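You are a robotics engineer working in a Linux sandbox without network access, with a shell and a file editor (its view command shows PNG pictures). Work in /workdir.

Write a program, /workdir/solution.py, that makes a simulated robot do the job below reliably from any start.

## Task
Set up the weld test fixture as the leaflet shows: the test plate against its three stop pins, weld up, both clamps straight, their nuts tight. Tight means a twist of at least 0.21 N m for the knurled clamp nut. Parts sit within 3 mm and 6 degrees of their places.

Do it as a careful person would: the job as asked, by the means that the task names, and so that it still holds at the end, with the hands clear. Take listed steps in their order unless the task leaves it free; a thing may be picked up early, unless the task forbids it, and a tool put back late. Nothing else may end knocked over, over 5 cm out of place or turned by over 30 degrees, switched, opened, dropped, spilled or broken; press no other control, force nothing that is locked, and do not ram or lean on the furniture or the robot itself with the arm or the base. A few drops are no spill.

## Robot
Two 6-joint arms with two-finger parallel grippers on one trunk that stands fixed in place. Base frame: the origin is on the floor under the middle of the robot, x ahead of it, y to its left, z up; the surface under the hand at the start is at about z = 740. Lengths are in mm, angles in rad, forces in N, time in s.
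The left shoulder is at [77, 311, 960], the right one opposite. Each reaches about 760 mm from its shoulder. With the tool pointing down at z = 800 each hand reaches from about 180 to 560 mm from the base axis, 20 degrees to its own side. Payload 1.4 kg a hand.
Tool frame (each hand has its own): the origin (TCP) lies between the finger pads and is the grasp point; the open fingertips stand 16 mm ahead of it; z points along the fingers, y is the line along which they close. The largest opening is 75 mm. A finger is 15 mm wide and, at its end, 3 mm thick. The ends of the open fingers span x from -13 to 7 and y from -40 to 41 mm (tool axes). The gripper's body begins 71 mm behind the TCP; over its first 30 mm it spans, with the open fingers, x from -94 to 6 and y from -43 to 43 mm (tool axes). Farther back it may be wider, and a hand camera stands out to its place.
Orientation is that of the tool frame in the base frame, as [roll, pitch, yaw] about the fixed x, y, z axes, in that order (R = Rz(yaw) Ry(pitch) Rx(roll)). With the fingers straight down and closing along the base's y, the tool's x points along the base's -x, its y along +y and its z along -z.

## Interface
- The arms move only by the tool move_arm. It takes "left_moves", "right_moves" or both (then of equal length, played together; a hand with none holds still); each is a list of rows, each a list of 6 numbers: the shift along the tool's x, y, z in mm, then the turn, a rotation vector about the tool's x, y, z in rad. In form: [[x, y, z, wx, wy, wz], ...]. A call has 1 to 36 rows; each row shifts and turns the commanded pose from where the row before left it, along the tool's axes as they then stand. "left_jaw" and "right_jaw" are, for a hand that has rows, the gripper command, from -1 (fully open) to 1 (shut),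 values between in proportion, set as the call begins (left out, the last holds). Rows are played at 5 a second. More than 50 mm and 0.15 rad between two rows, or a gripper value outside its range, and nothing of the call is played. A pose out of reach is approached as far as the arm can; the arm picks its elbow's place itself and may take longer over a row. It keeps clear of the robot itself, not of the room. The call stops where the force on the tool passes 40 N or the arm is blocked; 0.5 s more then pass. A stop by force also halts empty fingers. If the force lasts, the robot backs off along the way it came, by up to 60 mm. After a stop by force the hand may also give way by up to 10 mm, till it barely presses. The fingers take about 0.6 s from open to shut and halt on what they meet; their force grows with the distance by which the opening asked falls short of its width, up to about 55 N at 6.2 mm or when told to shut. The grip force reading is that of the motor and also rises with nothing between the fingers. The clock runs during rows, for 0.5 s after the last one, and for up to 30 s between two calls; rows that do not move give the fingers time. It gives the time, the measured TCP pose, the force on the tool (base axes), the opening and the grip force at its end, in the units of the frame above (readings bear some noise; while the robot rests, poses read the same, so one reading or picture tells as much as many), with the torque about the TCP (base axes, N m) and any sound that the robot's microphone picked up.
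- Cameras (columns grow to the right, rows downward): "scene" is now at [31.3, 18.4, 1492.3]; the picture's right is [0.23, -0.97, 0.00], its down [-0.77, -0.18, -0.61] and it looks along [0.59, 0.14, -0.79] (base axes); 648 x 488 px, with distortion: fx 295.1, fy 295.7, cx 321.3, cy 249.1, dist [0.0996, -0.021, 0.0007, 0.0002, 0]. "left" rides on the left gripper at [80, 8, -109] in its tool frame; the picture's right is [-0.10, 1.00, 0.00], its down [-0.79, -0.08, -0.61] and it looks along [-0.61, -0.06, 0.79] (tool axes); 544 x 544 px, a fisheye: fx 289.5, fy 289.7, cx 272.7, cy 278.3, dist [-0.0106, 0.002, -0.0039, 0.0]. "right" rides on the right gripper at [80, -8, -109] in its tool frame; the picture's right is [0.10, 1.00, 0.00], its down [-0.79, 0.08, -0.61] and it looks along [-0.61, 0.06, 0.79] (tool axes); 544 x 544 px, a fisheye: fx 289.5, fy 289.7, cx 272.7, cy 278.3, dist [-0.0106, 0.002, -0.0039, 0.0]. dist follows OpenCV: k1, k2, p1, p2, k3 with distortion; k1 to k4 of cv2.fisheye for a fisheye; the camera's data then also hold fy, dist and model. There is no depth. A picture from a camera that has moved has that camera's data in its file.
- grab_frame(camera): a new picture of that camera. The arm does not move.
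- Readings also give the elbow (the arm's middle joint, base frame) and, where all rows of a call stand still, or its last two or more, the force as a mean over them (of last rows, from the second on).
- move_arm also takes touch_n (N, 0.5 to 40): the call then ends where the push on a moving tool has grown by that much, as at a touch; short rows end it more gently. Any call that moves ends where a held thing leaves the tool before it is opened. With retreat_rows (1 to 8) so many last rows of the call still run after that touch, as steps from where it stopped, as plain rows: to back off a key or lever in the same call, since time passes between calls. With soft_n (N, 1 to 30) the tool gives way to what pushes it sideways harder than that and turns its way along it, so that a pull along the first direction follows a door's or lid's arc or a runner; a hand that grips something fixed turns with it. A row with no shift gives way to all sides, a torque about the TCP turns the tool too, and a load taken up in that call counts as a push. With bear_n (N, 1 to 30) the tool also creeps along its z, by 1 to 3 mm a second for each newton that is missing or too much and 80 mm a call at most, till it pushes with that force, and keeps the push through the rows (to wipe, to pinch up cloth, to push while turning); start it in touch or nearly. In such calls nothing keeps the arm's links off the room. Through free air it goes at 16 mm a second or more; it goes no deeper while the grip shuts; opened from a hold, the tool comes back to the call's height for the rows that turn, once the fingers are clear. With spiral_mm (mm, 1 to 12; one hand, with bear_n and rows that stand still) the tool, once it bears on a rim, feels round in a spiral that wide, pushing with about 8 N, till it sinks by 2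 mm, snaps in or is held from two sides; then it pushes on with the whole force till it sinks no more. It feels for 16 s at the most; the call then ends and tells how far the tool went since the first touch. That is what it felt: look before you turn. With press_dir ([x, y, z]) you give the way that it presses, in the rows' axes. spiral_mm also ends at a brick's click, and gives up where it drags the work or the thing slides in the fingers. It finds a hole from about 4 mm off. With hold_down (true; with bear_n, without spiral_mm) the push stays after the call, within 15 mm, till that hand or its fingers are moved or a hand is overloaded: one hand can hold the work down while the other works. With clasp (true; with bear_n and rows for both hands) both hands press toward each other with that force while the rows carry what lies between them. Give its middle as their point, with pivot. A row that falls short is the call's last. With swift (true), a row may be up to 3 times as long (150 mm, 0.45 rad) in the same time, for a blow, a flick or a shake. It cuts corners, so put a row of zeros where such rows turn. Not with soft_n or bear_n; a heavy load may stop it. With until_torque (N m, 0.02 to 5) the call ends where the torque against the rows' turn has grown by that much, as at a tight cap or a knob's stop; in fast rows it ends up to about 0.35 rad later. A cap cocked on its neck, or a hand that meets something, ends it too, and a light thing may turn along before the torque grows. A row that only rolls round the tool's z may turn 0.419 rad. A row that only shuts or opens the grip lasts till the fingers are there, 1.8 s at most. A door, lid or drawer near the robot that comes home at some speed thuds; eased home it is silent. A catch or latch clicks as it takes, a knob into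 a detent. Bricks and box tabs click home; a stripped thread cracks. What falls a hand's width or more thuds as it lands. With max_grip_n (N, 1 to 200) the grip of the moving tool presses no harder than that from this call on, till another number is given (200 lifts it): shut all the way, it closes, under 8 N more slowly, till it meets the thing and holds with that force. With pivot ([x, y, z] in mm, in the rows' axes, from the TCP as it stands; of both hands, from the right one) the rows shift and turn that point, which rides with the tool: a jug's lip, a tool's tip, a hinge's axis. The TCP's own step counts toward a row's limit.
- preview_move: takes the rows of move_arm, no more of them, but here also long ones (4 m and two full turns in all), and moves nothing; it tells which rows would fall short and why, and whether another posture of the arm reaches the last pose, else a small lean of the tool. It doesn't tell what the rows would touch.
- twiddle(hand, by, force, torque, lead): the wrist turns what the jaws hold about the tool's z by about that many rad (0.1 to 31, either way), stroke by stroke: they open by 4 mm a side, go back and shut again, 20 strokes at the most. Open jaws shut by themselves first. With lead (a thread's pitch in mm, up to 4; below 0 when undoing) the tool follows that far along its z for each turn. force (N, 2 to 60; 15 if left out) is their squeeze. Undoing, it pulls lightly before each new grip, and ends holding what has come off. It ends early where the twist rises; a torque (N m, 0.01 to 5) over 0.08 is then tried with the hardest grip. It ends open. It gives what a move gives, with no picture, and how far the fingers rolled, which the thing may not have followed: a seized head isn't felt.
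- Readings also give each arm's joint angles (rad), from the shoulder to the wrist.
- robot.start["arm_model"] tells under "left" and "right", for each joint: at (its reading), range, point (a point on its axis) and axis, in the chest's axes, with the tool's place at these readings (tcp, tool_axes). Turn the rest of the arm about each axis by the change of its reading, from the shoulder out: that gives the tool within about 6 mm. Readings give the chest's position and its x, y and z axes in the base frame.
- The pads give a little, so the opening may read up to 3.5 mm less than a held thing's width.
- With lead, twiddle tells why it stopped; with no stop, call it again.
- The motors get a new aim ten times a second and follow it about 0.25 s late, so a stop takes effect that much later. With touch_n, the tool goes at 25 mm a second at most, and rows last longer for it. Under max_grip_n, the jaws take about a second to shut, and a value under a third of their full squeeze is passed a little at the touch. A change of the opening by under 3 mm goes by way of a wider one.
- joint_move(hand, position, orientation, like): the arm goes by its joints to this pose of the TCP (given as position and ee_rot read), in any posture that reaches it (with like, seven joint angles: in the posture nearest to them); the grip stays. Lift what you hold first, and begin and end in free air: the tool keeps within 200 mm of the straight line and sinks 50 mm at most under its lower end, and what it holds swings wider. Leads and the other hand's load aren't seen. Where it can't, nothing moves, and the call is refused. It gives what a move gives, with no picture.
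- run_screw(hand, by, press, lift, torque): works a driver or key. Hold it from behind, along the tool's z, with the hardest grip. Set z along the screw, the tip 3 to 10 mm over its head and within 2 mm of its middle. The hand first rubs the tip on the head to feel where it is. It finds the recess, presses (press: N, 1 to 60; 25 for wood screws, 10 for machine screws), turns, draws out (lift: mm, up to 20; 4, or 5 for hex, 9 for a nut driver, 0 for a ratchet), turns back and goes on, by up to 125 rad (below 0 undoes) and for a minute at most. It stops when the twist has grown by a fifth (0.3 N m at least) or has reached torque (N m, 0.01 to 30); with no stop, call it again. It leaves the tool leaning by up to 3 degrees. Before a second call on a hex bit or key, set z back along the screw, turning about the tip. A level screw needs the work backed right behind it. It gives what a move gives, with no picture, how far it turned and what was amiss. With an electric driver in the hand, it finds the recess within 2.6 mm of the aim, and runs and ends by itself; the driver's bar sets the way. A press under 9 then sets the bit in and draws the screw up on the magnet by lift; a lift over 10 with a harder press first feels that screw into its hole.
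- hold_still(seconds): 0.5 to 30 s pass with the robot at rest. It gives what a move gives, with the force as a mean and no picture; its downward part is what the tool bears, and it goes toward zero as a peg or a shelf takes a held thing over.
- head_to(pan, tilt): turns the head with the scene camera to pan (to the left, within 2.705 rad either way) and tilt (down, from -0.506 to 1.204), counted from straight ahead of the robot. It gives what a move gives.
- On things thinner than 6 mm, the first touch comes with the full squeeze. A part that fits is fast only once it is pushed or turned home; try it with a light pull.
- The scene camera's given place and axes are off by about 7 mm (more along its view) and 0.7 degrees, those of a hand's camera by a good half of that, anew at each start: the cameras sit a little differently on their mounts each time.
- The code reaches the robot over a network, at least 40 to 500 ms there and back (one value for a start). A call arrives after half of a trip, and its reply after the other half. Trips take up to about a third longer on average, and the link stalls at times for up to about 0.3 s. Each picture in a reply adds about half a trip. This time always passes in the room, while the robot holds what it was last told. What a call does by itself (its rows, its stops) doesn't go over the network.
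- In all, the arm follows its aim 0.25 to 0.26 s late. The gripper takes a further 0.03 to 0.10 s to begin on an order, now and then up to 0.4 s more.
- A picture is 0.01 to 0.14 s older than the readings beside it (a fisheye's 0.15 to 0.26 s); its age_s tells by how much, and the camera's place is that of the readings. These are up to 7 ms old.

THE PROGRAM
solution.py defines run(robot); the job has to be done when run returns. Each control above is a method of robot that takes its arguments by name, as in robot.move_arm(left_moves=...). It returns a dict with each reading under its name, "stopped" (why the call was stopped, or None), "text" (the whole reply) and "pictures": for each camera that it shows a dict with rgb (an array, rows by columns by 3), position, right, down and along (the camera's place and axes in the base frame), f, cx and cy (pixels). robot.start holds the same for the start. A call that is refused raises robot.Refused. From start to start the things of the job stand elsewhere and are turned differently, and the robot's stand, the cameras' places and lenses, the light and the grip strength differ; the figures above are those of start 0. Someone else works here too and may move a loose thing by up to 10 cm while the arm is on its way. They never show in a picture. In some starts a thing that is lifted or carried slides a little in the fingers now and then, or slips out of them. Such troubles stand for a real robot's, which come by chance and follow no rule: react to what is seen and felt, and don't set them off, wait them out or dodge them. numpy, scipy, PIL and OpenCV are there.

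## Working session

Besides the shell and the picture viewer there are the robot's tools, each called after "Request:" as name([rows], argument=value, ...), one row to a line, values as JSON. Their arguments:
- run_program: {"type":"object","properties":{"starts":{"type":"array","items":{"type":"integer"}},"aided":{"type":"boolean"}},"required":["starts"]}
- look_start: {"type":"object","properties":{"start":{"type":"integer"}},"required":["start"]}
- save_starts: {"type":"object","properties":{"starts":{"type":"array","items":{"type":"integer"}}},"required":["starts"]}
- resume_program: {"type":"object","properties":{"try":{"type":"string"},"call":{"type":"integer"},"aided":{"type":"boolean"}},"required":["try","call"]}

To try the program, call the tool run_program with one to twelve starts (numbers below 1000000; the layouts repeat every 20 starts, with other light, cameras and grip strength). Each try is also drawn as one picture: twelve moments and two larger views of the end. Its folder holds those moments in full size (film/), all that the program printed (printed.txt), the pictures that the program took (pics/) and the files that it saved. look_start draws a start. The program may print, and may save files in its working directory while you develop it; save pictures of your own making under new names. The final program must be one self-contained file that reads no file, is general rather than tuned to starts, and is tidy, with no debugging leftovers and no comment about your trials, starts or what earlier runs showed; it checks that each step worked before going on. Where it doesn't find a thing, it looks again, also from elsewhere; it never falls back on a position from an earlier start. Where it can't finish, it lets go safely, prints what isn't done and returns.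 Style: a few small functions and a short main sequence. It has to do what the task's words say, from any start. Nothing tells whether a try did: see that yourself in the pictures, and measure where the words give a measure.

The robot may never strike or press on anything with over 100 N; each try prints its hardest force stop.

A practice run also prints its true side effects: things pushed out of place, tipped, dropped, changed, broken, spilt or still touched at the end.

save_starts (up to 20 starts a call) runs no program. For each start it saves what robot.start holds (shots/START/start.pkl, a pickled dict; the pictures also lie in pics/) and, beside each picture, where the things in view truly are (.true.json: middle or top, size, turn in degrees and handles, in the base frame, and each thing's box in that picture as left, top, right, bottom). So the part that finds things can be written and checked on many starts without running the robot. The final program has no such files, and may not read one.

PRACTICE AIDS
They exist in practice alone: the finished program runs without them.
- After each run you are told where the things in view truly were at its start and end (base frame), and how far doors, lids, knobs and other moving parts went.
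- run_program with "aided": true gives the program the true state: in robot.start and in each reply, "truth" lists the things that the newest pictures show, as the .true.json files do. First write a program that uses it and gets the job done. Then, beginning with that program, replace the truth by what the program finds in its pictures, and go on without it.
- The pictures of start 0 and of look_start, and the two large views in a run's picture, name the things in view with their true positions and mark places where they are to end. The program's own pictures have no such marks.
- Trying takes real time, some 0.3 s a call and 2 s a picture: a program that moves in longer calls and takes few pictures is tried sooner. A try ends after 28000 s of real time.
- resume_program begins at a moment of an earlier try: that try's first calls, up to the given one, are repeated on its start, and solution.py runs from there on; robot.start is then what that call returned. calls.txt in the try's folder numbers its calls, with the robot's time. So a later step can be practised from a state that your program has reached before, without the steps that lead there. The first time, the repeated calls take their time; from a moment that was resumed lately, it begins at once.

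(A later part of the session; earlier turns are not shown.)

```bash
cd /workdir && cat src/h_planning.py src/i_handling.py
```

```text
# ---------------------------------------------------------------- choosing grips

YAWS = np.array([flat(yaw=a * DEG) for a in range(-180, 180, 6)])
SETBACKS = dict(plate=(0, 10), clamp=(0, 16))
HARD = 30.  # effort from which a pose counts as out of reach


def pinching(point, heading, tilt):
    """Tool poses that pinch a point with the finger corners that lie lowest."""
    corner = np.multiply.outer(np.clip(1.4 + 6 * np.sin(tilt), -2, PINCH[0]), (1, 0, 0)) + PINCH * UP
    return aimed(point, heading, tilt) @ pose(p=-corner)


def grid(*axes):
    return np.array(list(itertools.product(*axes)), float).T


def holds(part):
    """Tool poses in the part's frame that grip it squarely, and how much each is disliked."""
    middle, headings = part.solids[0].middle[2], (0,) if part.kind in ROUND else (0, np.pi)
    setback, heading, pitch = grid(SETBACKS.get(part.kind, (0,)), headings, np.arange(-180, 180, 3) * DEG)
    height = middle - min(2, middle / 4) * np.sign(np.cos(pitch))
    return pinching(np.c_[-setback * np.cos(heading), 0 * height, height], heading, pitch), setback / 40


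def effort(cell, arm, tools, opening, things):
    """How awkward each tool pose is, by the joints' limits and the room around the hand."""
    shape, tools = tools.shape[:-2], tools.reshape(-1, 4, 4)
    q, spare = arm.calibration.joints_for(tools)
    spare = np.minimum(spare, arm.calibration.joints_for(raised(tools, 50))[1] + .05)
    cost = (np.maximum(.2 - spare, 0) / .13) ** 2 + .7 * q[:, 5] ** 2 + (np.arccos(-.999 * tools[:, 2, 2]) - .55) ** 2
    reached = (spare > -.06) & (tools[:, 2, 2] < -.1)
    for some in np.array_split(np.flatnonzero(reached), reached.sum() // 500 + 1) if reached.any() else ():
        room = cell.clearance(arm, tools[some], opening, things)
        cost[some] += np.maximum(-room.min(1), 0) ** 2 + .2 * np.exp(-np.maximum(room, 0) / 3).sum(1)
    return np.where(reached, cost, np.inf).reshape(shape)


def open_width(part):
    return WIDTH[part.kind] * 1.2 + 13


def resting(part, R):
    """The pose in which the part, turned by R, touches the plane z = 0."""
    return pose(R, -UP * (part.outline() @ R[2]).min())


def upright(part):
    return part.T[2, 2] > .7


def free_spot(things):
    return max(grid(range(300, 480, 20), range(-120, 121, 20), [BENCH_Z]).T,
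               key=lambda p: min(gap(p + 5 * UP, things), 85) - .25 * norm(p[:2] - (400, 0)))


def stopovers(part, things):
    """Poses (rest by yaw) on a free spot of the bench where a part can be gripped anew by either hand."""
    spot, quarters = free_spot(things), range(1 if upright(part) or part.kind not in ROUND else 4)
    return np.array([shifted(YAWS[::2] @ resting(part, rot((0, k * np.pi / 2, 0))), spot) for k in quarters])


def taking(cell, part, T):
    """The poses that look like T, and for each the effort of gripping the part there, by arm, pose and hold."""
    starts = np.array([S for S in T @ YAWS if abs(S[2, 1]) < .06] if part.kind in ROUND else [T])
    tools, own = holds(part)
    return starts, own + [effort(cell, arm, starts[:, None] @ tools, open_width(part), cell.without(part)) for arm in cell.arms]


def plan(cell, part, goals, dislike):
    """The next leg of the easiest way to one of the goals: arm, hold, first and last pose, and whether it is the last leg."""
    things, (tools, own), (starts, take) = cell.without(part), holds(part), taking(cell, part, part.T)

    def efforts(poses, opening):
        return np.array([effort(cell, arm, poses[:, None] @ tools, opening, things) for arm in cell.arms])

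    put = efforts(goals, WIDTH[part.kind] + 7) + np.reshape(dislike, (-1, 1))
    ends, onward = goals, put
    if (take.min(1) + put.min(1)).min() > 6:
        stops = stopovers(part, things)
        ends, via = np.concatenate([goals, *stops]), efforts(np.concatenate(stops), open_width(part))
        if part.kind in PEGS:
            via[:, :stops.shape[1]] = np.inf  # a peg does not stand on its shank
        for _ in range(3):
            rest = (via + own + onward.min(1)[:, None]).min((0, 2)).reshape(stops.shape[:2]) + 2
            if part.kind in ROUND:
                rest[::2] = rest[::2].min(1, keepdims=True)
            onward = np.concatenate([put, via + rest.reshape(-1, 1)], 1)
    total = take.min(1) + onward.min(1)
    arm, hold = np.unravel_index(total.argmin(), total.shape)
    start, end = take[arm, :, hold].argmin(), onward[arm, :, hold].argmin()
    #D note("  plan", part.kind, cell.arms[arm].side, "take %.1f on %.1f" % (take[arm, start, hold], onward[arm, end, hold]), "direct %.1f" % (take.min(1) + put.min(1)).min(), "from", ht(starts[start] @ tools[hold]), "to", ht(ends[end] @ tools[hold]), end < len(goals))
    if total.min() > 2 * HARD:
        raise Trouble(f"no grip brings the {part.kind} to its place")
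    return cell.arms[arm], tools[hold], starts[start], ends[end], end < len(goals)


def worth(arm, T, points, things, other_eye):
    """How well the hand's camera sees the points from a tool pose: from near by, unhidden, and across another view."""
    camera = T @ arm.mount
    eye, sight = camera[:3, 3], points - camera[:3, 3]
    seen = (cast(eye, unit(sight), things + [arm.body(T)])[0] > norm(sight) - 1) & (unit(sight) @ camera[:3, 2] > .66)
    across = 1 if other_eye is None else norm(np.cross(unit(points.mean(0) - other_eye), unit(sight.mean(0))))
    return seen.mean() * min(across, .85) / max(norm(sight.mean(0)), 190)


def look_closely(cell, points, other_eye=None):
    """A picture of some points on the bench or fixture, from an easy pose of either hand."""
    back, heading, tilt = grid((0, 50, 110, 180), np.arange(-90, 91, 18) * DEG, np.arange(5, 66, 15) * DEG)
    x, y, _ = points.mean(0)
    tools = pinching(np.c_[x - back * np.cos(heading), y - back * np.sin(heading), 855 + 0 * back], heading, tilt)
    cost = np.array([effort(cell, arm, tools, 75, cell.things) + back / 100 for arm in cell.arms]).ravel()
    choices = [(cell.arms[i // len(tools)], tools[i % len(tools)], cost[i]) for i in np.argsort(cost)[:70] if cost[i] < 8]
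    if not choices:
        raise Trouble("a part lies out of reach")
    arm, tool, _ = max(choices, key=lambda c: worth(*c[:2], points, cell.things, other_eye) / (15 + c[2]))
    cell.travel(arm, tool, 75)
    return cell.look(arm)


def patch_of(point, radius):
    return at_height(circle(radius, *point[:2], 12), point[2] + 6)


def watch(cell, worker, part):
    """Brings the other hand's camera to where it sees the part across the worker's own line of sight."""
    helper, points, things = worker.other, apply(part.T, part.outline()), cell.without(part)
    target, hands = points.mean(0), [worker.body(raised(worker.T, h)) for h in (0, -50, 50)]
    bearing, dip, distance, turn, tilt = grid(np.arange(16, 101, 14) * -helper.sign * DEG, (.4, .7), (220, 270, 330, 420),
                                              (0, .4 * helper.sign), (1.15, 1.35))
    tools = aimed(target - aimed((0, 0, 0), bearing, np.pi / 2 - dip)[:, :3, 2] * distance[:, None], bearing + turn, tilt - dip)
    tools = np.concatenate([[helper.T], tools @ pose(p=-helper.mount[:3, 3])])
    fine = (helper.calibration.joints_for(tools)[1] > .03) & (cell.clearance(helper, tools, 75, things + hands).min(1) > 15)
    best = max(np.flatnonzero(fine), default=0, key=lambda i: (1 if i else 1.25) * worth(
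        helper, tools[i], points, things + hands[:1], (worker.T @ worker.mount)[:3, 3]))
    #D note("  watch", best, fine.sum())
    if best:
        cell.travel(helper, tools[best], 75, make_way=False)


# ---------------------------------------------------------------- handling parts

def refit(cell, views, bodies, spread, rise=0.):
    """Fits resting bodies, as one, to pictures. Gives the share of edges that agree, or 0 and leaves the poses."""
    before, last = [body.T for body in bodies], bodies[-1]
    turn = 0 if last.kind in ROUND and upright(last) else spread / 70
    lean = .03 * (last.kind == "shield" or abs(last.T[2, 2]) < .99999)
    fit = Fit(views, bodies, cell.things, np.array([spread, spread, rise, lean, lean, turn]), frame=pose(p=last.T[:3, 3]))
    #D note("  refit", last.kind, "%.2f/%d" % (fit.share, fit.count), fit.change * U6, last.T[:3, 3])
    if fit.share < .45:
        for body, T in zip(bodies, before):
            body.T = T
    return fit.share * (fit.share >= .45)


def measure(cell, arm, spread):
    """Fits the held part to pictures from both hands, which tells how it sits in the fingers."""
    views, part, pinch = [cell.look(arm.other), cell.look(arm)], arm.held, arm.T @ pose(p=PINCH)
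    best, start = (.42, None), part.T
    for scale, slide, swing in [(spread, 0, 0), *itertools.product([3], (0, 5, 10), (0, -.2, .2)), (10, 0, 0)]:
        part.T = turned(raised(start, -slide), arm.T[:3, 1] * swing, pinch[:3, 3])
        fit = Fit(views, [part], cell.things, scale * np.array([1, .7, 1, .005, .02, .005]), frame=pinch)
        if fit.share > best[0]:
            #D note("  measure", part.kind, scale, slide, swing, "%.2f/%d" % (fit.share, fit.count), tw(start, part.T))
            best = fit.share + .1, part.T
        if best[0] > .75:
            break
    if best[1] is None:
        arm.estimate()
        raise Trouble(f"the {part.kind} has shifted in the fingers")
    arm.grip = inv(arm.T) @ best[1]
    arm.estimate()


def grip(cell, arm, part, hold, opening, widths):
    """Comes down on a resting part, looking on the way, and shuts the jaws, which must halt within some widths."""
    def tool(height=0.):
        return raised((plumb(part.T) if part.holder or part.kind == "shield" else part.T) @ hold, height)

    clear = apply(part.T, part.outline())[:, 2].max() - apply(tool(), PINCH)[2] + 9
    for height, spread in ((65, 7), (clear, 2.5)):
        cell.travel(arm, tool(height), opening)
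        views = [cell.look(arm)]
        held_fast = part.holder and refit(cell, views, together(cell, part), spread, 1.2)
        if not (refit(cell, views, [part], .8) if held_fast else refit(cell, views, [part], spread, 1.2)):
            raise Lost(part)
    arm.move(tool(clear), tool(4), step=8, rest=1)
    arm.reach(tool(), 1., 3, step=4, free=False)
    #D note("  at grasp", tw(tool(), arm.T), arm.force)
    arm.set_jaws(0)
    #D note("  closed", tw(tool(), arm.T), arm.force, arm.opening)
    if not max(widths[0] - 4, .8) < arm.opening < widths[-1] + 3.5:
        raise Lost(part)
    arm.held, arm.grip, arm.least_opening = part, inv(arm.T) @ part.T, max(.7 * arm.opening - 2, .8)
    arm.grip[1, 3] -= apply(arm.grip, part.solids[0].middle)[1] * (part.kind in ROUND)
    part.holder, part.last_rest = None, part.T


def lift(arm, height):
    part = arm.held
    arm.move(raised(arm.T, height), step=4, free=False)
    if arm.stopped:
        let_go(arm)
        raise Trouble(f"the {part.kind} is caught")


def let_go(arm, room=8.):
    arm.held = None
    arm.set_jaws(min(arm.opening + 1.5 + room, 75), max_grip_n=200)
    arm.move(raised(arm.T, 35), step=8, free=False)


def set_down(arm, goal):
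    """Lowers the held part until it rests, and lets go of it."""
    part = arm.held
    arm.move(raised(goal, -2) @ inv(arm.grip), step=2.5, free=False)
    #D note("  set down", tw(goal, part.T), arm.force)
    let_go(arm)
    part.T = goal


def put_aside(cell, arm):
    """Lays what the hand holds on a free spot of the bench, tipped so that a flat part will fall flat."""
    part, things, axis = arm.held, cell.without(arm.held), arm.held.T[:3, 2]
    tip = unit(np.cross(axis, UP)) * min(np.arccos(.9999 * axis[2]), .9) * (part.kind not in ROUND)
    goals = shifted(YAWS @ resting(part, rot(tip) @ part.T[:3, :3]), free_spot(things))
    goal = goals[effort(cell, arm, goals @ inv(arm.grip), arm.opening + 10, things).argmin()]
    cell.travel(arm, raised(goal, 15) @ inv(arm.grip))
    set_down(arm, goal)


def bring(cell, part, goals, dislike=0.):
    """Picks the part up in a hold that reaches one of the goals; gives the arm and that goal."""
    for _ in range(8):
        if dislodge(cell, part):
            continue
        arm, hold, part.T, end, last = plan(cell, part, goals, dislike)
        grip(cell, arm, part, hold, open_width(part), [WIDTH[part.kind]])
        lift(arm, 18)
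        if last:
            return arm, end
        cell.travel(arm, raised(end, 15) @ inv(arm.grip))
        set_down(arm, end)
    raise Trouble(f"the {part.kind} could not be brought within reach")


def hover(cell, arm, goal, height):
    """Holds the part over its goal, in view of both hands."""
    cell.travel(arm, raised(goal, height + 6) @ inv(arm.grip))
    watch(cell, arm, arm.held)
    measure(cell, arm, 1.5)


def steady(cell, arm, goal, height):
    """Moves the held part to just over its goal, and sees where it has truly got to."""
    arm.move(raised(goal, height) @ inv(arm.grip), step=5, rest=1)
    measure(cell, arm, .7)


def mate(cell, arm, goal, entry):
    """Fits the held part into its hole or over its stud, which it meets at a height over the goal, and pushes it home."""
    part, misses = arm.held, []
    hover(cell, arm, goal, entry + 4)
    for offset in [(0, 0)] * 2 + list(circle(1.3, sides=5)) + list(circle(2.3, sides=7)):
        steady(cell, arm, goal, entry + 4)
        aim = shifted(goal, (*(np.array(offset) - sum(misses) / (len(misses) + 1)), 0))
        #D note("  hover", tw(aim, part.T), arm.force)
        arm.move(raised(aim, entry - 6) @ inv(arm.grip), step=2.5, free=False)
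        #D note("  down", tw(goal, part.T), tw(goal, aim)[:2], arm.force)
        misses.append(np.clip(part.T[:2, 3] - aim[:2, 3], -3, 3))
        if part.T[2, 3] - goal[2, 3] < entry - 1.7:
            arm.move(raised(goal, -2) @ inv(arm.grip), step=3, free=False)
            #D note("  home", tw(goal, part.T), arm.force)
            if part.T[2, 3] - goal[2, 3] < 4:
                let_go(arm)
                part.T = goal
                return
        lift(arm, goal[2, 3] + entry + 3 - part.T[2, 3])
    raise Trouble(f"the {part.kind} does not go in")


def inspect(cell, part, guesses, spread, rise=0., views=None):
    """Fits a resting part to pictures, by default from both hands, from whichever guess suits best."""
    views, results = views or [cell.look(arm) for arm in cell.arms], []
    for part.T in guesses:
        results.append((refit(cell, views, [part], spread, rise), part.T))
    share, part.T = max(results, key=lambda result: result[0])
    if not share:
        raise Lost(part)


NOSE = np.array([-3.6, 0., 15.4])  # the edge of the shut fingertips that leads when the tool leans forward


def plan_push(cell, part, point, bearing, distance, angles, tilts):
    """The effort, arm and turn of the shut fingers, among some angles to the push and some tilts, that push most easily."""
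    way, start = flat(yaw=bearing)[:3, 0], apply(part.T, point)
    off, tilt = grid(angles, tilts) * DEG
    lead = 2.65 * np.abs(np.sin(off)) + np.maximum(2.2 * np.cos(off), -18 * np.cos(off))
    tools = aimed(-np.outer(lead, way), bearing + off, tilt) @ pose(p=-NOSE)
    cost = np.array([sum(effort(cell, arm, shifted(tools, start + way * s), 0, cell.things if s < 0 else cell.without(part))
                         for s in (-6, *range(10, int(distance), 10), distance)) + off ** 2 for arm in cell.arms])
    return cost.min(), cell.arms[cost.min(1).argmin()], tools[cost.min(0).argmin()]


def push(cell, part, point, bearing, distance, angles=range(-60, 61, 6), tilts=range(45, 76, 3), slant=0.):
    """Pushes with shut fingertips on a point in the part's frame."""
    way, start = flat(yaw=bearing)[:3, 0], apply(part.T, point)
    cost, arm, tool = plan_push(cell, part, point, bearing, distance, angles, tilts)
    #D note("  push", part.kind, arm.side, "%.1f mm cost %.1f" % (distance, cost), ht(tool))
    if cost > 2 * HARD:
        raise Trouble(f"the {part.kind} cannot be pushed into place")
    cell.travel(arm, shifted(tool, start - 7 * way + 20 * UP), 0)
    watch(cell, arm, part)
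    cell.look(arm)
    arm.move(shifted(tool, start - 5 * way), step=6, rest=1)
    stroke, aim = apply(flat(yaw=bearing), (1, slant, 0)), distance - 1
    arm.move(shifted(tool, start - way), shifted(tool, start + aim * stroke), step=1.5, free=False)
    for _ in range(4):
        short = distance - (apply(arm.T, NOSE) - apply(tool, NOSE) - start) @ way
        #D note("  short %.1f" % short)
        if short < .4:
            break
        aim += min(short, 1.)
        arm.move(shifted(tool, start + aim * stroke), free=False)
    #D note("  pushed", tw(shifted(tool, start), arm.T), arm.force)
    back = shifted(tool, start + aim * (stroke - way) - 5 * way)
    arm.move(back, shifted(back, 35 * UP - 10 * way), step=6, free=False)
```

```bash
cd /workdir && cat src/ii_dislodging.py src/j_steps.py src/k_main.py
```

```text
# ---------------------------------------------------------------- parts that lie awkwardly

def rough_holds(cell, part):
    """Ways of getting the fingers around a part, squarely or not: minus the effort, arm, tool pose and opening."""
    is_round, things, radius = part.kind in ROUND, cell.without(part), part.solids[0].radius
    axis, corners = part.T[:3, 2 * is_round], apply(part.T, np.vstack([s.points for s in part.solids]))
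    for turn, setback in grid(np.arange(0, 360, 6) * DEG, (-.35, 0, .35) if is_round else (0, .35, .7)).T:
        heading, skew = np.arctan2(axis[1], axis[0]) + turn, wrap(turn, np.pi / (1 + is_round)) * norm(axis[:2])
        frame = flat(*part.middle, heading) @ flat(-setback * radius)
        local = apply(inv(frame), corners)
        low, high = (bound(local[np.abs(local[:, 0]) < 8], 0) for bound in (np.min, np.max))
        width, middle = high[1] - low[1], (low + high) / 2
        if width < 71 and abs(skew) < .7 and abs(wrap(heading)) < 2.2:
            rise, tilt = grid((-1, max(high[2] - middle[2] - 6, 0)), np.arange(6, 61, 3) * DEG)
            tools, opening = pinching(apply(frame, middle * (0, 1, 1) + np.outer(rise, UP)), heading, tilt), min(width + 8, 75)
            for arm in cell.arms:
                cost = np.max([effort(cell, arm, tools, w, things) for w in (opening, min(width, WIDTH[part.kind]))], 0) + rise / 4
                yield -cost.min() - (skew / .25) ** 2 - 3 * abs(setback), arm, tools[cost.argmin()], opening


def drag_nearer(cell, arm):
    """Turns and slides the gripped plate on the bench so that it points at the arm."""
    part, things, heading = arm.held, cell.without(arm.held), np.arctan2(-arm.T[0, 1], arm.T[1, 1])
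    arm.grip = inv(arm.T) @ turned(part.T, UP * wrap(heading - yaw_of(part.T), np.pi), apply(arm.T, PINCH))
    outward = unit((part.T[:3, 3] - arm.shoulder) * (1, 1, 0))
    turn = np.clip(wrap(np.arctan2(outward[1], outward[0]) - heading), -.8, .8)

    def way(share, pull):
        goal = shifted(turned(arm.T, UP * turn * share, part.T[:3, 3]), UP - outward * pull)
        room = cell.clearance(arm, line(arm.T, goal), arm.opening, things, arm.load(), floor=0).min(1)
        return min(room.min(), 5) + min(room[-1], 20) / 5 + 3 * share + pull / 30, goal

    arm.move(best_of(map(way, *grid((1, .7, .4, 0), (45, 30, 15, 0))))[1], step=6, turn=.08, free=False)
    part.T = flat(*part.T[:2, 3], part.last_rest[2, 3], yaw_of(part.T))
    let_go(arm, 20)


def sliding(part, point, way):
    """The poses, mm by mm, of a part when a fingertip that does not slip moves one of its points."""
    T, solid = part.T, part.solids[0]
    while True:
        lever = np.cross(UP, T[:3, :3] @ (point - solid.middle))
        T = shifted(turned(T, UP * (lever @ way) / (.3 * solid.radius ** 2 + lever @ lever), apply(T, point)), way)
        yield T


def shoves(cell, part):
    """Pushes that the part has room to follow: the effort of gripping it afterwards, its pose then, and the push."""
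    things, outline = cell.without(part), part.outline()
    bottom, room = apply(part.T, outline)[:, 2].min(), min(gap(apply(part.T, outline), things), 0) - 1.5
    for bearing, aside in grid(np.arange(0, 360, 15) * DEG, (0,) if part.kind in ROUND else (-.7, 0, .7)).T:
        frame = flat(*part.middle, bearing) @ flat(-100, aside * part.solids[0].radius)
        way, start = frame[:3, 0], frame[:3, 3]
        depths = [cast(start + s * frame[:3, 1], way[None], [part])[0][0] for s in (-2, 2)]
        if np.isfinite(sum(depths)) and np.ptp(depths) < 4:
            point = apply(inv(part.T), (start + min(depths) * way) * (1, 1, 0) + (bottom + 10) * UP)
            for distance, T in zip((12, 24, 36, 48), itertools.islice(sliding(part, point, way), 11, None, 12)):
                if gap(apply(T, outline), things) < room:
                    break
                yield taking(cell, part, T)[1].min() + distance / 12, T, (point, bearing, distance)


def shove(cell, part, to_beat):
    """Pushes the part to where it is easier to grip, if there is such a push."""
    fingers_as = range(-180, 180, 12), range(24, 55, 6)
    offers = sorted(shoves(cell, part), key=lambda offer: offer[0])[:30]
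    merit, T, stroke = best_of([(-np.inf, None, None)] + [
        (-np.sqrt(min(after, 1e4)) - plan_push(cell, part, *stroke, *fingers_as)[0] / 3, T, stroke) for after, T, stroke in offers])
    #D note("  shove", merit, stroke, T is not None and tw(part.T, T))
    if merit ** 2 >= to_beat:
        return False
    push(cell, part, *stroke, *fingers_as)
    part.T = T
    return True


def dislodge(cell, part):
    """Gets a part that no hand can grip well to a better place; tells whether it has moved the part."""
    square = taking(cell, part, part.T)[1].min()
    if square < 8 or part.holder:
        return False
    ease, arm, tool, opening = best_of(rough_holds(cell, part))
    #D note("  dislodge square %.1f rough %.1f" % (square, -ease), arm.side, ht(tool), opening)
    if min(square, -ease) < 14 or not shove(cell, part, min(square, -ease)):
        if square < 3 - ease or -ease > 2 * HARD:
            return False
        grip(cell, arm, part, inv(part.T) @ tool, opening, (8, opening - 5))
        if part.kind == "plate" and part.middle[2] < BENCH_Z + 9:
            drag_nearer(cell, arm)
            return True
        lift(arm, 30)
        put_aside(cell, arm)
    if not is_there(cell, part):
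        raise Lost(part)
    return True


# ---------------------------------------------------------------- the leaflet's steps

def turn_from(seat, part):
    return wrap(yaw_of(part.T) - yaw_of(seat), 2 * np.pi if part.kind == "clamp" else np.pi)


def set_round(cell, part, seat):
    """A peg goes into its hole, a washer over its stud, and a nut onto the start of the thread."""
    height = seat[2, 3] - cell.fixture.T[2, 3]
    rest = THREAD_TOP if part.kind == "nut" else height
    arm, goal = bring(cell, part, raised(seat, rest - height) @ YAWS)
    mate(cell, arm, goal, SHANK if part.kind in PEGS else STUD_TOP - rest)


def check_round(cell, part, seat):
    inspect(cell, part, [seat], 1., 2.)
    if norm(part.T[:3, 3] - seat[:3, 3]) > 2.8:
        raise Trouble(f"a {part.kind} is not seated")


def set_plate(cell, part, seat):
    """Lays the plate on its buttons a little short of the pins, leaning it as far as reach demands."""
    lean, turn, flip = grid(np.arange(0, 22, 3) * DEG, np.arange(-10, 11, 5) * DEG, (0, np.pi))
    goals = np.array([turned(flat(-4.5 - 30 * abs(t), -6 - 15 * abs(t), 14, np.pi / 2 + t + f), (0, -b, 0), (-18, 0, 14))
                      for b, t, f in zip(lean, turn, flip)])
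    arm, goal = bring(cell, part, cell.fixture.T @ goals, (lean / .15) ** 2 + (turn / .08) ** 2)
    #D note("  plate goal", tw(seat, goal))
    hover(cell, arm, goal, 13)
    steady(cell, arm, goal, 13)
    set_down(arm, goal)


def seat_plate(cell, part, seat):
    """Pushes the plate against the two pins behind it and the one at its left end."""
    guesses = [flat(*part.T[:2, 3], seat[2, 3], yaw_of(seat) + turn_from(seat, part))]
    for attempt in range(12):
        inspect(cell, part, guesses, 3.5)
        gaps = part.solids[0].distance(apply(inv(part.T) @ cell.fixture.T, at_height(HOLES["pin"], 20))) - WIDTH["pin"] / 2
        #D note("  gaps", gaps, tw(seat, part.T))
        if gaps.max() < (1.3 if part in cell.placed else .3) + .12 * attempt:
            return
        if gaps[:2].max() > gaps[2] or gaps[:2].min() > 2:
            along = np.clip(8 * (gaps[1] - gaps[0]), -20, 20)
            push(cell, part, (along + gaps[2], 25, 7), yaw_of(cell.fixture.T), np.interp(along, (-26, 26), gaps[:2]) + 2)
        else:
            push(cell, part, (-55, 17, 7), yaw_of(seat), gaps[2] + 2, slant=-.25)
        guesses = [seat, seat @ flat(-gaps[2]), part.T]
    raise Trouble("the plate does not lie against its pins")


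def set_clamp(cell, part, seat):
    turns = np.arange(-36, 37, 4) * DEG
    arm, goal = bring(cell, part, np.array([seat @ flat(yaw=t) for t in turns]), np.abs(turns) * 4)
    mate(cell, arm, goal, STUD_TOP - 26)


def straighten(cell, part, seat):
    """Turns a clamp about its stud by pushing on whichever end stands out to the front."""
    front, extra, turn, guesses = -np.sign(seat[0, 1]), 0., np.inf, [part.T]
    for attempt in range(9):
        inspect(cell, part, guesses + [seat], 4.)
        turn, before = turn_from(seat, part) - .7 * DEG, turn  # the nut will drag it a little clockwise
        #D note("  clamp", tw(seat, part.T))
        if abs(turn) < (2.2 + .2 * attempt + (part in cell.placed)) * DEG:
            return
        extra, lever = extra + .6 if turn / before > .6 else 0., -32 if turn * front < 0 else 16
        play = np.clip(1 + front * twist_between(seat, part.T)[1], 0, 2)
        push(cell, part, (lever, 11 * front, 8), yaw_of(seat) + turn / 2 - front * np.pi / 2, .9 * abs(lever * turn) + play + extra)
        guesses = [seat @ flat(yaw=turn * .6)]
    raise Trouble("a clamp is not straight")


def around(nut_pose, heading, tilt):
    """Tool poses that have the nut's rim well between the pads."""
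    return aimed(apply(nut_pose, (0, 0, 13)), heading, tilt) @ pose(p=(-1, 0, -8))


def plan_stroke(cell, nut, seat):
    """The arm, tilt and headings of the longest easy clockwise stroke around a nut."""
    tilts, headings, strokes = np.arange(25, 58, 4) * DEG, np.arange(147, -148, -7) * DEG, []
    for arm in cell.arms:
        for tilt, costs in zip(tilts, effort(cell, arm, around(seat, headings, tilts[:, None]), 44, cell.without(nut))):
            runs = itertools.groupby(range(len(headings)), lambda i: costs[i] < 3.5)
            strokes += [(arm, tilt, headings[list(run)]) for easy, run in runs if easy]
    if max((len(stroke[2]) for stroke in strokes), default=0) < 4:
        raise Trouble("a nut is out of reach")
    return max(strokes, key=lambda stroke: len(stroke[2]) - 10 * stroke[1])


def recheck(cell, nut):
    """Makes sure that the plate and this nut's clamp still lie right, while they can yet be moved."""
    for part, (kind, place, _, finish) in zip(cell.placed, STEPS):
        if kind == "plate" or (kind == "clamp" and norm(part.T[:2, 3] - nut.T[:2, 3]) < 20):
            finish(cell, part, cell.fixture.T @ place)


def tighten(cell, nut, seat):
    """Runs the nut down stroke by stroke, then twists it hard until it has withstood more than the twist asked."""
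    recheck(cell, nut)
    arm, tilt, headings = plan_stroke(cell, nut, seat)
    #D note("  strokes", arm.side, tilt / DEG, headings[[0, -1]] / DEG)
    height, swept, twists, firm = nut.T[2, 3] - seat[2, 3], headings, [.1] * 9, 0
    for stroke in range(int(14 * 2 * np.pi / np.ptp(headings))):
        nut.T, anew = raised(seat, height), stroke == 0 or arm.stopped
        if anew:
            cell.travel(arm, raised(around(nut.T, swept[-1], tilt), 25), 44)
            cell.park(arm.other)
            cell.look(arm)
        arm.move(*around(nut.T, swept[::-1], tilt), step=8 if anew else 16, opening=44, wait=2, free=False)
        if stroke % 3 == 0 and refit(cell, [cell.look(arm)], [nut], .4, 1.5):
            height = max(nut.T[2, 3] - seat[2, 3], 0)
        swept, squeeze = (headings, 32) if height > .6 else (headings[:11], 200)
        arc = around(raised(seat, height), swept, tilt)
        arm.move(arc[0], arc[0], *arc, step=16, opening=0, free=False, max_grip_n=squeeze)
        #D note("  stroke", stroke, "h %.1f" % height, tw(arc[-1], arm.T), arm.torque[2], arm.opening)
        height = max(height - PITCH * np.ptp(swept) / (2 * np.pi), 0)
        twists.append(arm.torque[2])
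        twist = twists[-1] - np.median(twists)  # less the joints' friction
        firm += (height < 1.2) * (3 if twist > 2 * TIGHT else twist > TIGHT or bool(arm.stopped))
        if firm >= 3:
            break
    let_go(arm, 14)
    watch(cell, arm, nut)
    check_round(cell, nut, seat)
    #D for b, step in zip(cell.placed, STEPS):
    #D     if b.kind == "plate" or (b.kind == "clamp" and norm(b.T[:2, 3] - nut.T[:2, 3]) < 20): inspect(cell, b, [b.T], 3.); note("  after", b.kind, tw(cell.fixture.T @ step[1], b.T))
    if firm < 3:
        raise Trouble("a nut does not get tight")


def take_shield(cell, part, goals, dislike):
    """Shuts the wide-open jaws on one end of the shield, which turns it with its stand as far as reach demands."""
    arm, tools = cell.right, pinching(SHIELD_GRIP, 0, np.arange(45, 79, 3) * DEG)
    flip, turn = grid((0, np.pi), np.arange(-45, 46, 2) * DEG)
    pivots = np.minimum(31 / np.tan(np.abs(turn)) - 75, 20)
    starts = np.array([flat(yaw=f) @ turned(np.eye(4), UP * t, np.array([x, 0, 0])) for f, t, x in zip(flip, turn, pivots)])
    take = effort(cell, arm, plumb(part.T) @ starts[:, None] @ tools, 75, cell.without(part)) + (turn[:, None] / .22) ** 2
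    put = effort(cell, arm, goals[:, None] @ tools, 16, cell.without(part)) + dislike[:, None]
    hold = np.argmin(take.min(0) + put.min(0))
    start = starts[take[:, hold].argmin()]
    #D note("  shield plan", take[:, hold].min(), put[:, hold].min(), "turn", turn[take[:, hold].argmin()] / DEG, ht(plumb(part.T) @ start @ tools[hold]), ht(goals[put[:, hold].argmin()] @ tools[hold]))
    if take[:, hold].min() + put[:, hold].min() > 2 * HARD or not upright(part):
        raise Trouble("the shield cannot be gripped as it lies")
    stand = next((b for b in cell.things if b.kind == "stand" and norm(b.T[:2, 3] - part.T[:2, 3]) < 45), None)
    grip(cell, arm, part, start @ tools[hold], 75, (WIDTH["shield"], 10))
    arm.grip = inv(tools[hold])
    arm.estimate()
    if stand:
        cell.displaced[stand], stand.T = cell.displaced.get(stand, stand.T), flat(*part.T[:2, 3], stand.T[2, 3], yaw_of(part.T))
    lift(arm, 30)


def straddling(cell, part, seat):
    """The right hand's pose, and its opening, in which the fingers loosely hold the seated shield plumb."""
    turn, tilt = grid(np.arange(0, 46, 2) * DEG, np.arange(56, 80, 3) * DEG)
    tools = pinching(apply(seat, SHIELD_GRIP + 5 * UP - np.outer(np.tan(turn), (0, 6.5, 0))), yaw_of(seat) - turn, tilt)
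    cost = effort(cell, cell.right, tools, 16, cell.without(part)) + 8 * turn
    #D note("  straddle", cost.min(), ht(tools[cost.argmin()]))
    return tools[cost.argmin()], 4.5 + 16 * np.tan(turn[cost.argmin()])


def set_shield(cell, part, seat):
    """Draws the leaning shield's lower edge into the mouth of the slot, then tips it upright so that it slides in."""
    arm, leans, axes = cell.right, np.arange(4, 36, 2) * DEG, cell.fixture.T[:3, :3]
    corner = apply(seat, (-75, 0, RAIL_TOP))
    goals = np.array([turned(raised(seat, RAIL_TOP), -axes[:, 1] * lean, corner) for lean in leans])
    if not arm.held:
        take_shield(cell, part, goals, leans * 12)
    goal = goals[np.argmin(effort(cell, arm, goals @ inv(arm.grip), 16, cell.without(part)) + leans * 12)]
    #D note("  lean", tw(seat, goal))

    def held_at(x, y, z, pitch, yaw):
        return shifted(turned(goal, axes @ (pitch, 0, yaw) * DEG, corner), axes @ (x, y, z)) @ inv(arm.grip)

    hover(cell, arm, goal, 12)
    arm.move(held_at(1.5, 5, 5, 1.5, -.4), step=4, rest=1)
    measure(cell, arm, 1.)
    for place in ((1.5, 5, -4, 1.5, -.4), (-2.5, -3, -4, 1.5, -.4), (-2.5, -2.5, -4, -.5, -.4), (-2.5, -1.5, -4, -.5, .7)):
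        arm.move(held_at(*place), step=1.5, turn=.008, free=False)
        #D note("  shield", place, tw(goal, part.T), arm.force)
    #D g = arm.grip; measure(cell, arm, 1.); note("     seen", apply(inv(raised(seat, 13)) @ part.T, [(-75, 1.5, 0), (75, 1.5, 0)]).ravel())
    tool, opening = straddling(cell, part, seat)
    arm.held = None
    arm.set_jaws(opening + 1.5)
    arm.move(tool, step=2, turn=.02, free=False)
    #D note("  uprighted", tw(tool, arm.T), arm.force); cell.picture(arm.other)
    let_go(arm, 15)
    part.T = seat


def lean_of(cell, part, seat, guesses):
    inspect(cell, part, [T @ pose(rot((lean, 0, 0))) for T in guesses for lean in (-.04, .04)], 2., 2.)
    #D note("  ends", apply(inv(seat) @ part.T, [(-75, 0, 0), (75, 0, 0)]).ravel(), tw(seat, part.T))
    return twist_between(seat, part.T)[3]


def stand_plumb(cell, part, seat):
    """Takes the shield loosely between the fingers and moves them until it is seen to stand straight."""
    arm, (tool, opening) = cell.right, straddling(cell, part, seat)
    cell.travel(arm, raised(tool, 25), opening + 20)
    cell.look(arm)
    arm.reach(tool, step=5)
    arm.set_jaws(opening)
    for _ in range(5):
        lean = lean_of(cell, part, seat, [seat])
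        if abs(lean) < DEG:
            break
        tool = shifted(tool, seat[:3, 1] * np.clip(50 * lean, -2.5, 2.5))
        arm.move(tool, step=1, free=False)
    let_go(arm, 18)


def seat_shield(cell, part, seat):
    """Pushes the shield along its slot while one of its ends rides on the rail, and stands it plumb."""
    riding = [nudged(seat, np.array([4 * end, 0, 6.3, 0, -.085 * end, 0])) for end in (1, -1)]
    for attempt in range(7):
        lean = lean_of(cell, part, seat, [seat, *riding])
        ends = apply(inv(seat) @ part.T, [(-75, 0, 0), (75, 0, 0)])
        end = np.sign(ends[1, 2] - ends[0, 2])
        if ends[:, 2].max() > 2.5:
            push(cell, part, (75 * end, -5, 23 - ends[:, 2].max()), yaw_of(seat) + np.pi * (end > 0), abs(ends[:, 0].mean()) + 4,
                 angles=end * np.arange(57, 76, 6))
        elif abs(lean) > 2.5 * DEG and attempt < 5:
            stand_plumb(cell, part, seat)
        else:
            return
    raise Trouble("the shield does not sit in its slot")


def turn_back(cell, stand, home):
    """Pushes the shield's stand round again if the grip on the shield has turned it much."""
    guesses = [stand.T, home]
    for _ in range(4):
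        inspect(cell, stand, guesses, 8., views=[look_closely(cell, patch_of(stand.T[:3, 3], 80))])
        turn, side = turn_from(home, stand), -np.sign(stand.T[0, 1])
        #D note("  STAND", tw(home, stand.T))
        if abs(turn) < 18 * DEG:
            return
        end = side * np.sign(turn)
        push(cell, stand, (72 * end, 22 * side, -9), yaw_of(stand.T) - side * np.pi / 2 - turn / 3, 115 * (abs(turn) - .15))
        guesses = [turned(stand.T, -UP * turn * share, apply(stand.T, (-40 * end, 0, 0))) for share in (.25, .5, .75, 1)]
    raise Trouble("the shield's stand is still turned")


SHIELD_GRIP = np.array([-58., 0., 58.])
TIGHT = .21
STEPS = [*((kind, flat(*hole), set_round, check_round) for kind in PEGS for hole in HOLES[kind]),
         ("plate", flat(0, 0, 14, np.pi / 2), set_plate, seat_plate),
         *(("clamp", flat(0, side * STUD_Y, 26, -side * np.pi / 2), set_clamp, straighten) for side in (1, -1)),
         *(("washer", flat(0, side * STUD_Y, 38), set_round, check_round) for side in (1, -1)),
         *(("nut", flat(0, side * STUD_Y, 46), set_round, tighten) for side in (1, -1)),
         ("shield", flat(SLOT_X, 0, 0, np.pi / 2), set_shield, seat_shield)]


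# ---------------------------------------------------------------- getting over mishaps

def tumbles(part):
    """The ways in which a dropped part may lie on a level face."""
    def lying(x, y, span):
        return spun(resting(part, rot((x * DEG, y * DEG, 0))), span, 18)

    if part.kind in ROUND:
        return lying(0, 0, 2) + lying(0, 180, 2) + lying(0, 90, 360)
    span = 360 if part.kind == "clamp" else 180
    return lying(0, 0, span) + lying(90, 0, span) * (part.kind != "plate")


def is_there(cell, part):
    """Looks at where the part seems to be from two sides, and if it is there, learns how it lies."""
    points = patch_of(part.middle, .8 * part.solids[0].radius)
    first = look_closely(cell, points)
    quality = pin_down([first, look_closely(cell, points, first.eye)], cell.without(part), part, tumbles(part))
    if part.kind in ("clamp", "washer", "shield") and part.T[2, 2] < 0:
        part.T = turned(part.T, part.T[:3, 0] * np.pi, part.middle)  # these are the same either way up
    return quality > .17


def find_again(cell, part, seat):
    """Looks for a part where it was, at its seat, and then all over the bench, however it may have come to lie."""
    views, refuted, last_seen, rest = [], [], part.T, part.T if part.last_rest is None else part.last_rest
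    cell.things = cell.without(part)
    views.append(look_closely(cell, patch_of((*last_seen[:2, 3], BENCH_Z + BLOCK), 70)))
    for part.T in (rest, seat):
        if norm(part.T[:2, 3] - last_seen[:2, 3]) < 25 and refit(cell, views, [part], 3., 2.) > .7:
            return cell.things.append(part)
    part.holder = None
    for view in itertools.chain(views, overviews(cell)):
        quality, T = Evidence(view, cell.things + refuted).find(part, tumbles(part))
        if quality > .1:
            part.T = T
            refuted.append(make(part.kind, T))
            if is_there(cell, part):
                #D note("  FOUND", part.T[:3, 3], part.T[:3, 2] * 100)
                return cell.things.append(part)
    part.T = last_seen
    raise Trouble(f"the {part.kind} is not to be found")


def is_at(seat, part):
    """Whether the part lies so near its seat that the second half of its step can bring it home."""
    across, above, lean = dict(plate=(15, 2.8, 3), nut=(3, 12, 8), shield=(10, 10, 9)).get(part.kind, (2.8, 2.8, 9))
    offset = part.T[:3, 3] - seat[:3, 3]
    return part.T[2, 2] > np.cos(lean * DEG) and norm(offset[:2]) < across and -2.8 < offset[2] < above


def free_hands(cell, keep=None):
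    for arm in cell.arms:
        if arm.held and arm.held.kind != keep:
            put_aside(cell, arm)
        elif not arm.held and arm.T[2, 3] < BENCH_Z + 110:
            let_go(arm)


def recover(cell, part, seat):
    """Gets the hands free and the places of things known again; tells whether the part is at its seat."""
    free_hands(cell, keep="shield")
    if cell.right.held:
        return False
    find_moved(cell, *([] if part.holder else [part]))
    find_again(cell, part, seat)
    return is_at(seat, part)


def do_step(cell, kind, place, put, finish):
    part, seat = next(b for b in cell.without(*cell.placed) if b.kind == kind), cell.fixture.T @ place
    #D note("STEP", kind, place[:3, 3])
    for attempt in range(ATTEMPTS):
        try:
            if not (attempt and recover(cell, part, seat)):
                put(cell, part, seat)
            finish(cell, part, seat)
            #D note("  RESULT", kind, tw(seat, part.T))
            return cell.placed.append(part)
        except (Trouble, cell.robot.Refused) as trouble:
            print(f"Trying again: {trouble}.")
            #D note("TROUBLE", trouble, [f.name for f in _tb.extract_tb(trouble.__traceback__)])
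    raise Trouble(f"the {kind} could not be set")


ATTEMPTS = 7
#D ATTEMPTS = 5


def assemble(cell):
    for step in STEPS[len(cell.placed):]:
        do_step(cell, *step)
        #D checkpoint(cell, step[0])
    for stand, home in cell.displaced.items():
        turn_back(cell, stand, home)


def clear_hands(cell):
    for action in (free_hands, lambda c: c.park(c.right), lambda c: c.park(c.left)) * 2:
        with contextlib.suppress(Trouble, cell.robot.Refused):
            action(cell)


def run(robot):
    cell = Cell(robot)
    #D if RESUME: cell = restore(robot, RESUME)[0]
    try:
        #D if not RESUME: survey(cell); checkpoint(cell, "survey")
        #D """
        survey(cell)
        #D """
        assemble(cell)
        print("The fixture is set up.")
    except (Trouble, robot.Refused) as trouble:
        print(f"Stopped: {trouble}. Not done:", ", ".join(step[0] for step in STEPS[len(cell.placed):]) or "tidying up")
    clear_hands(cell)
```

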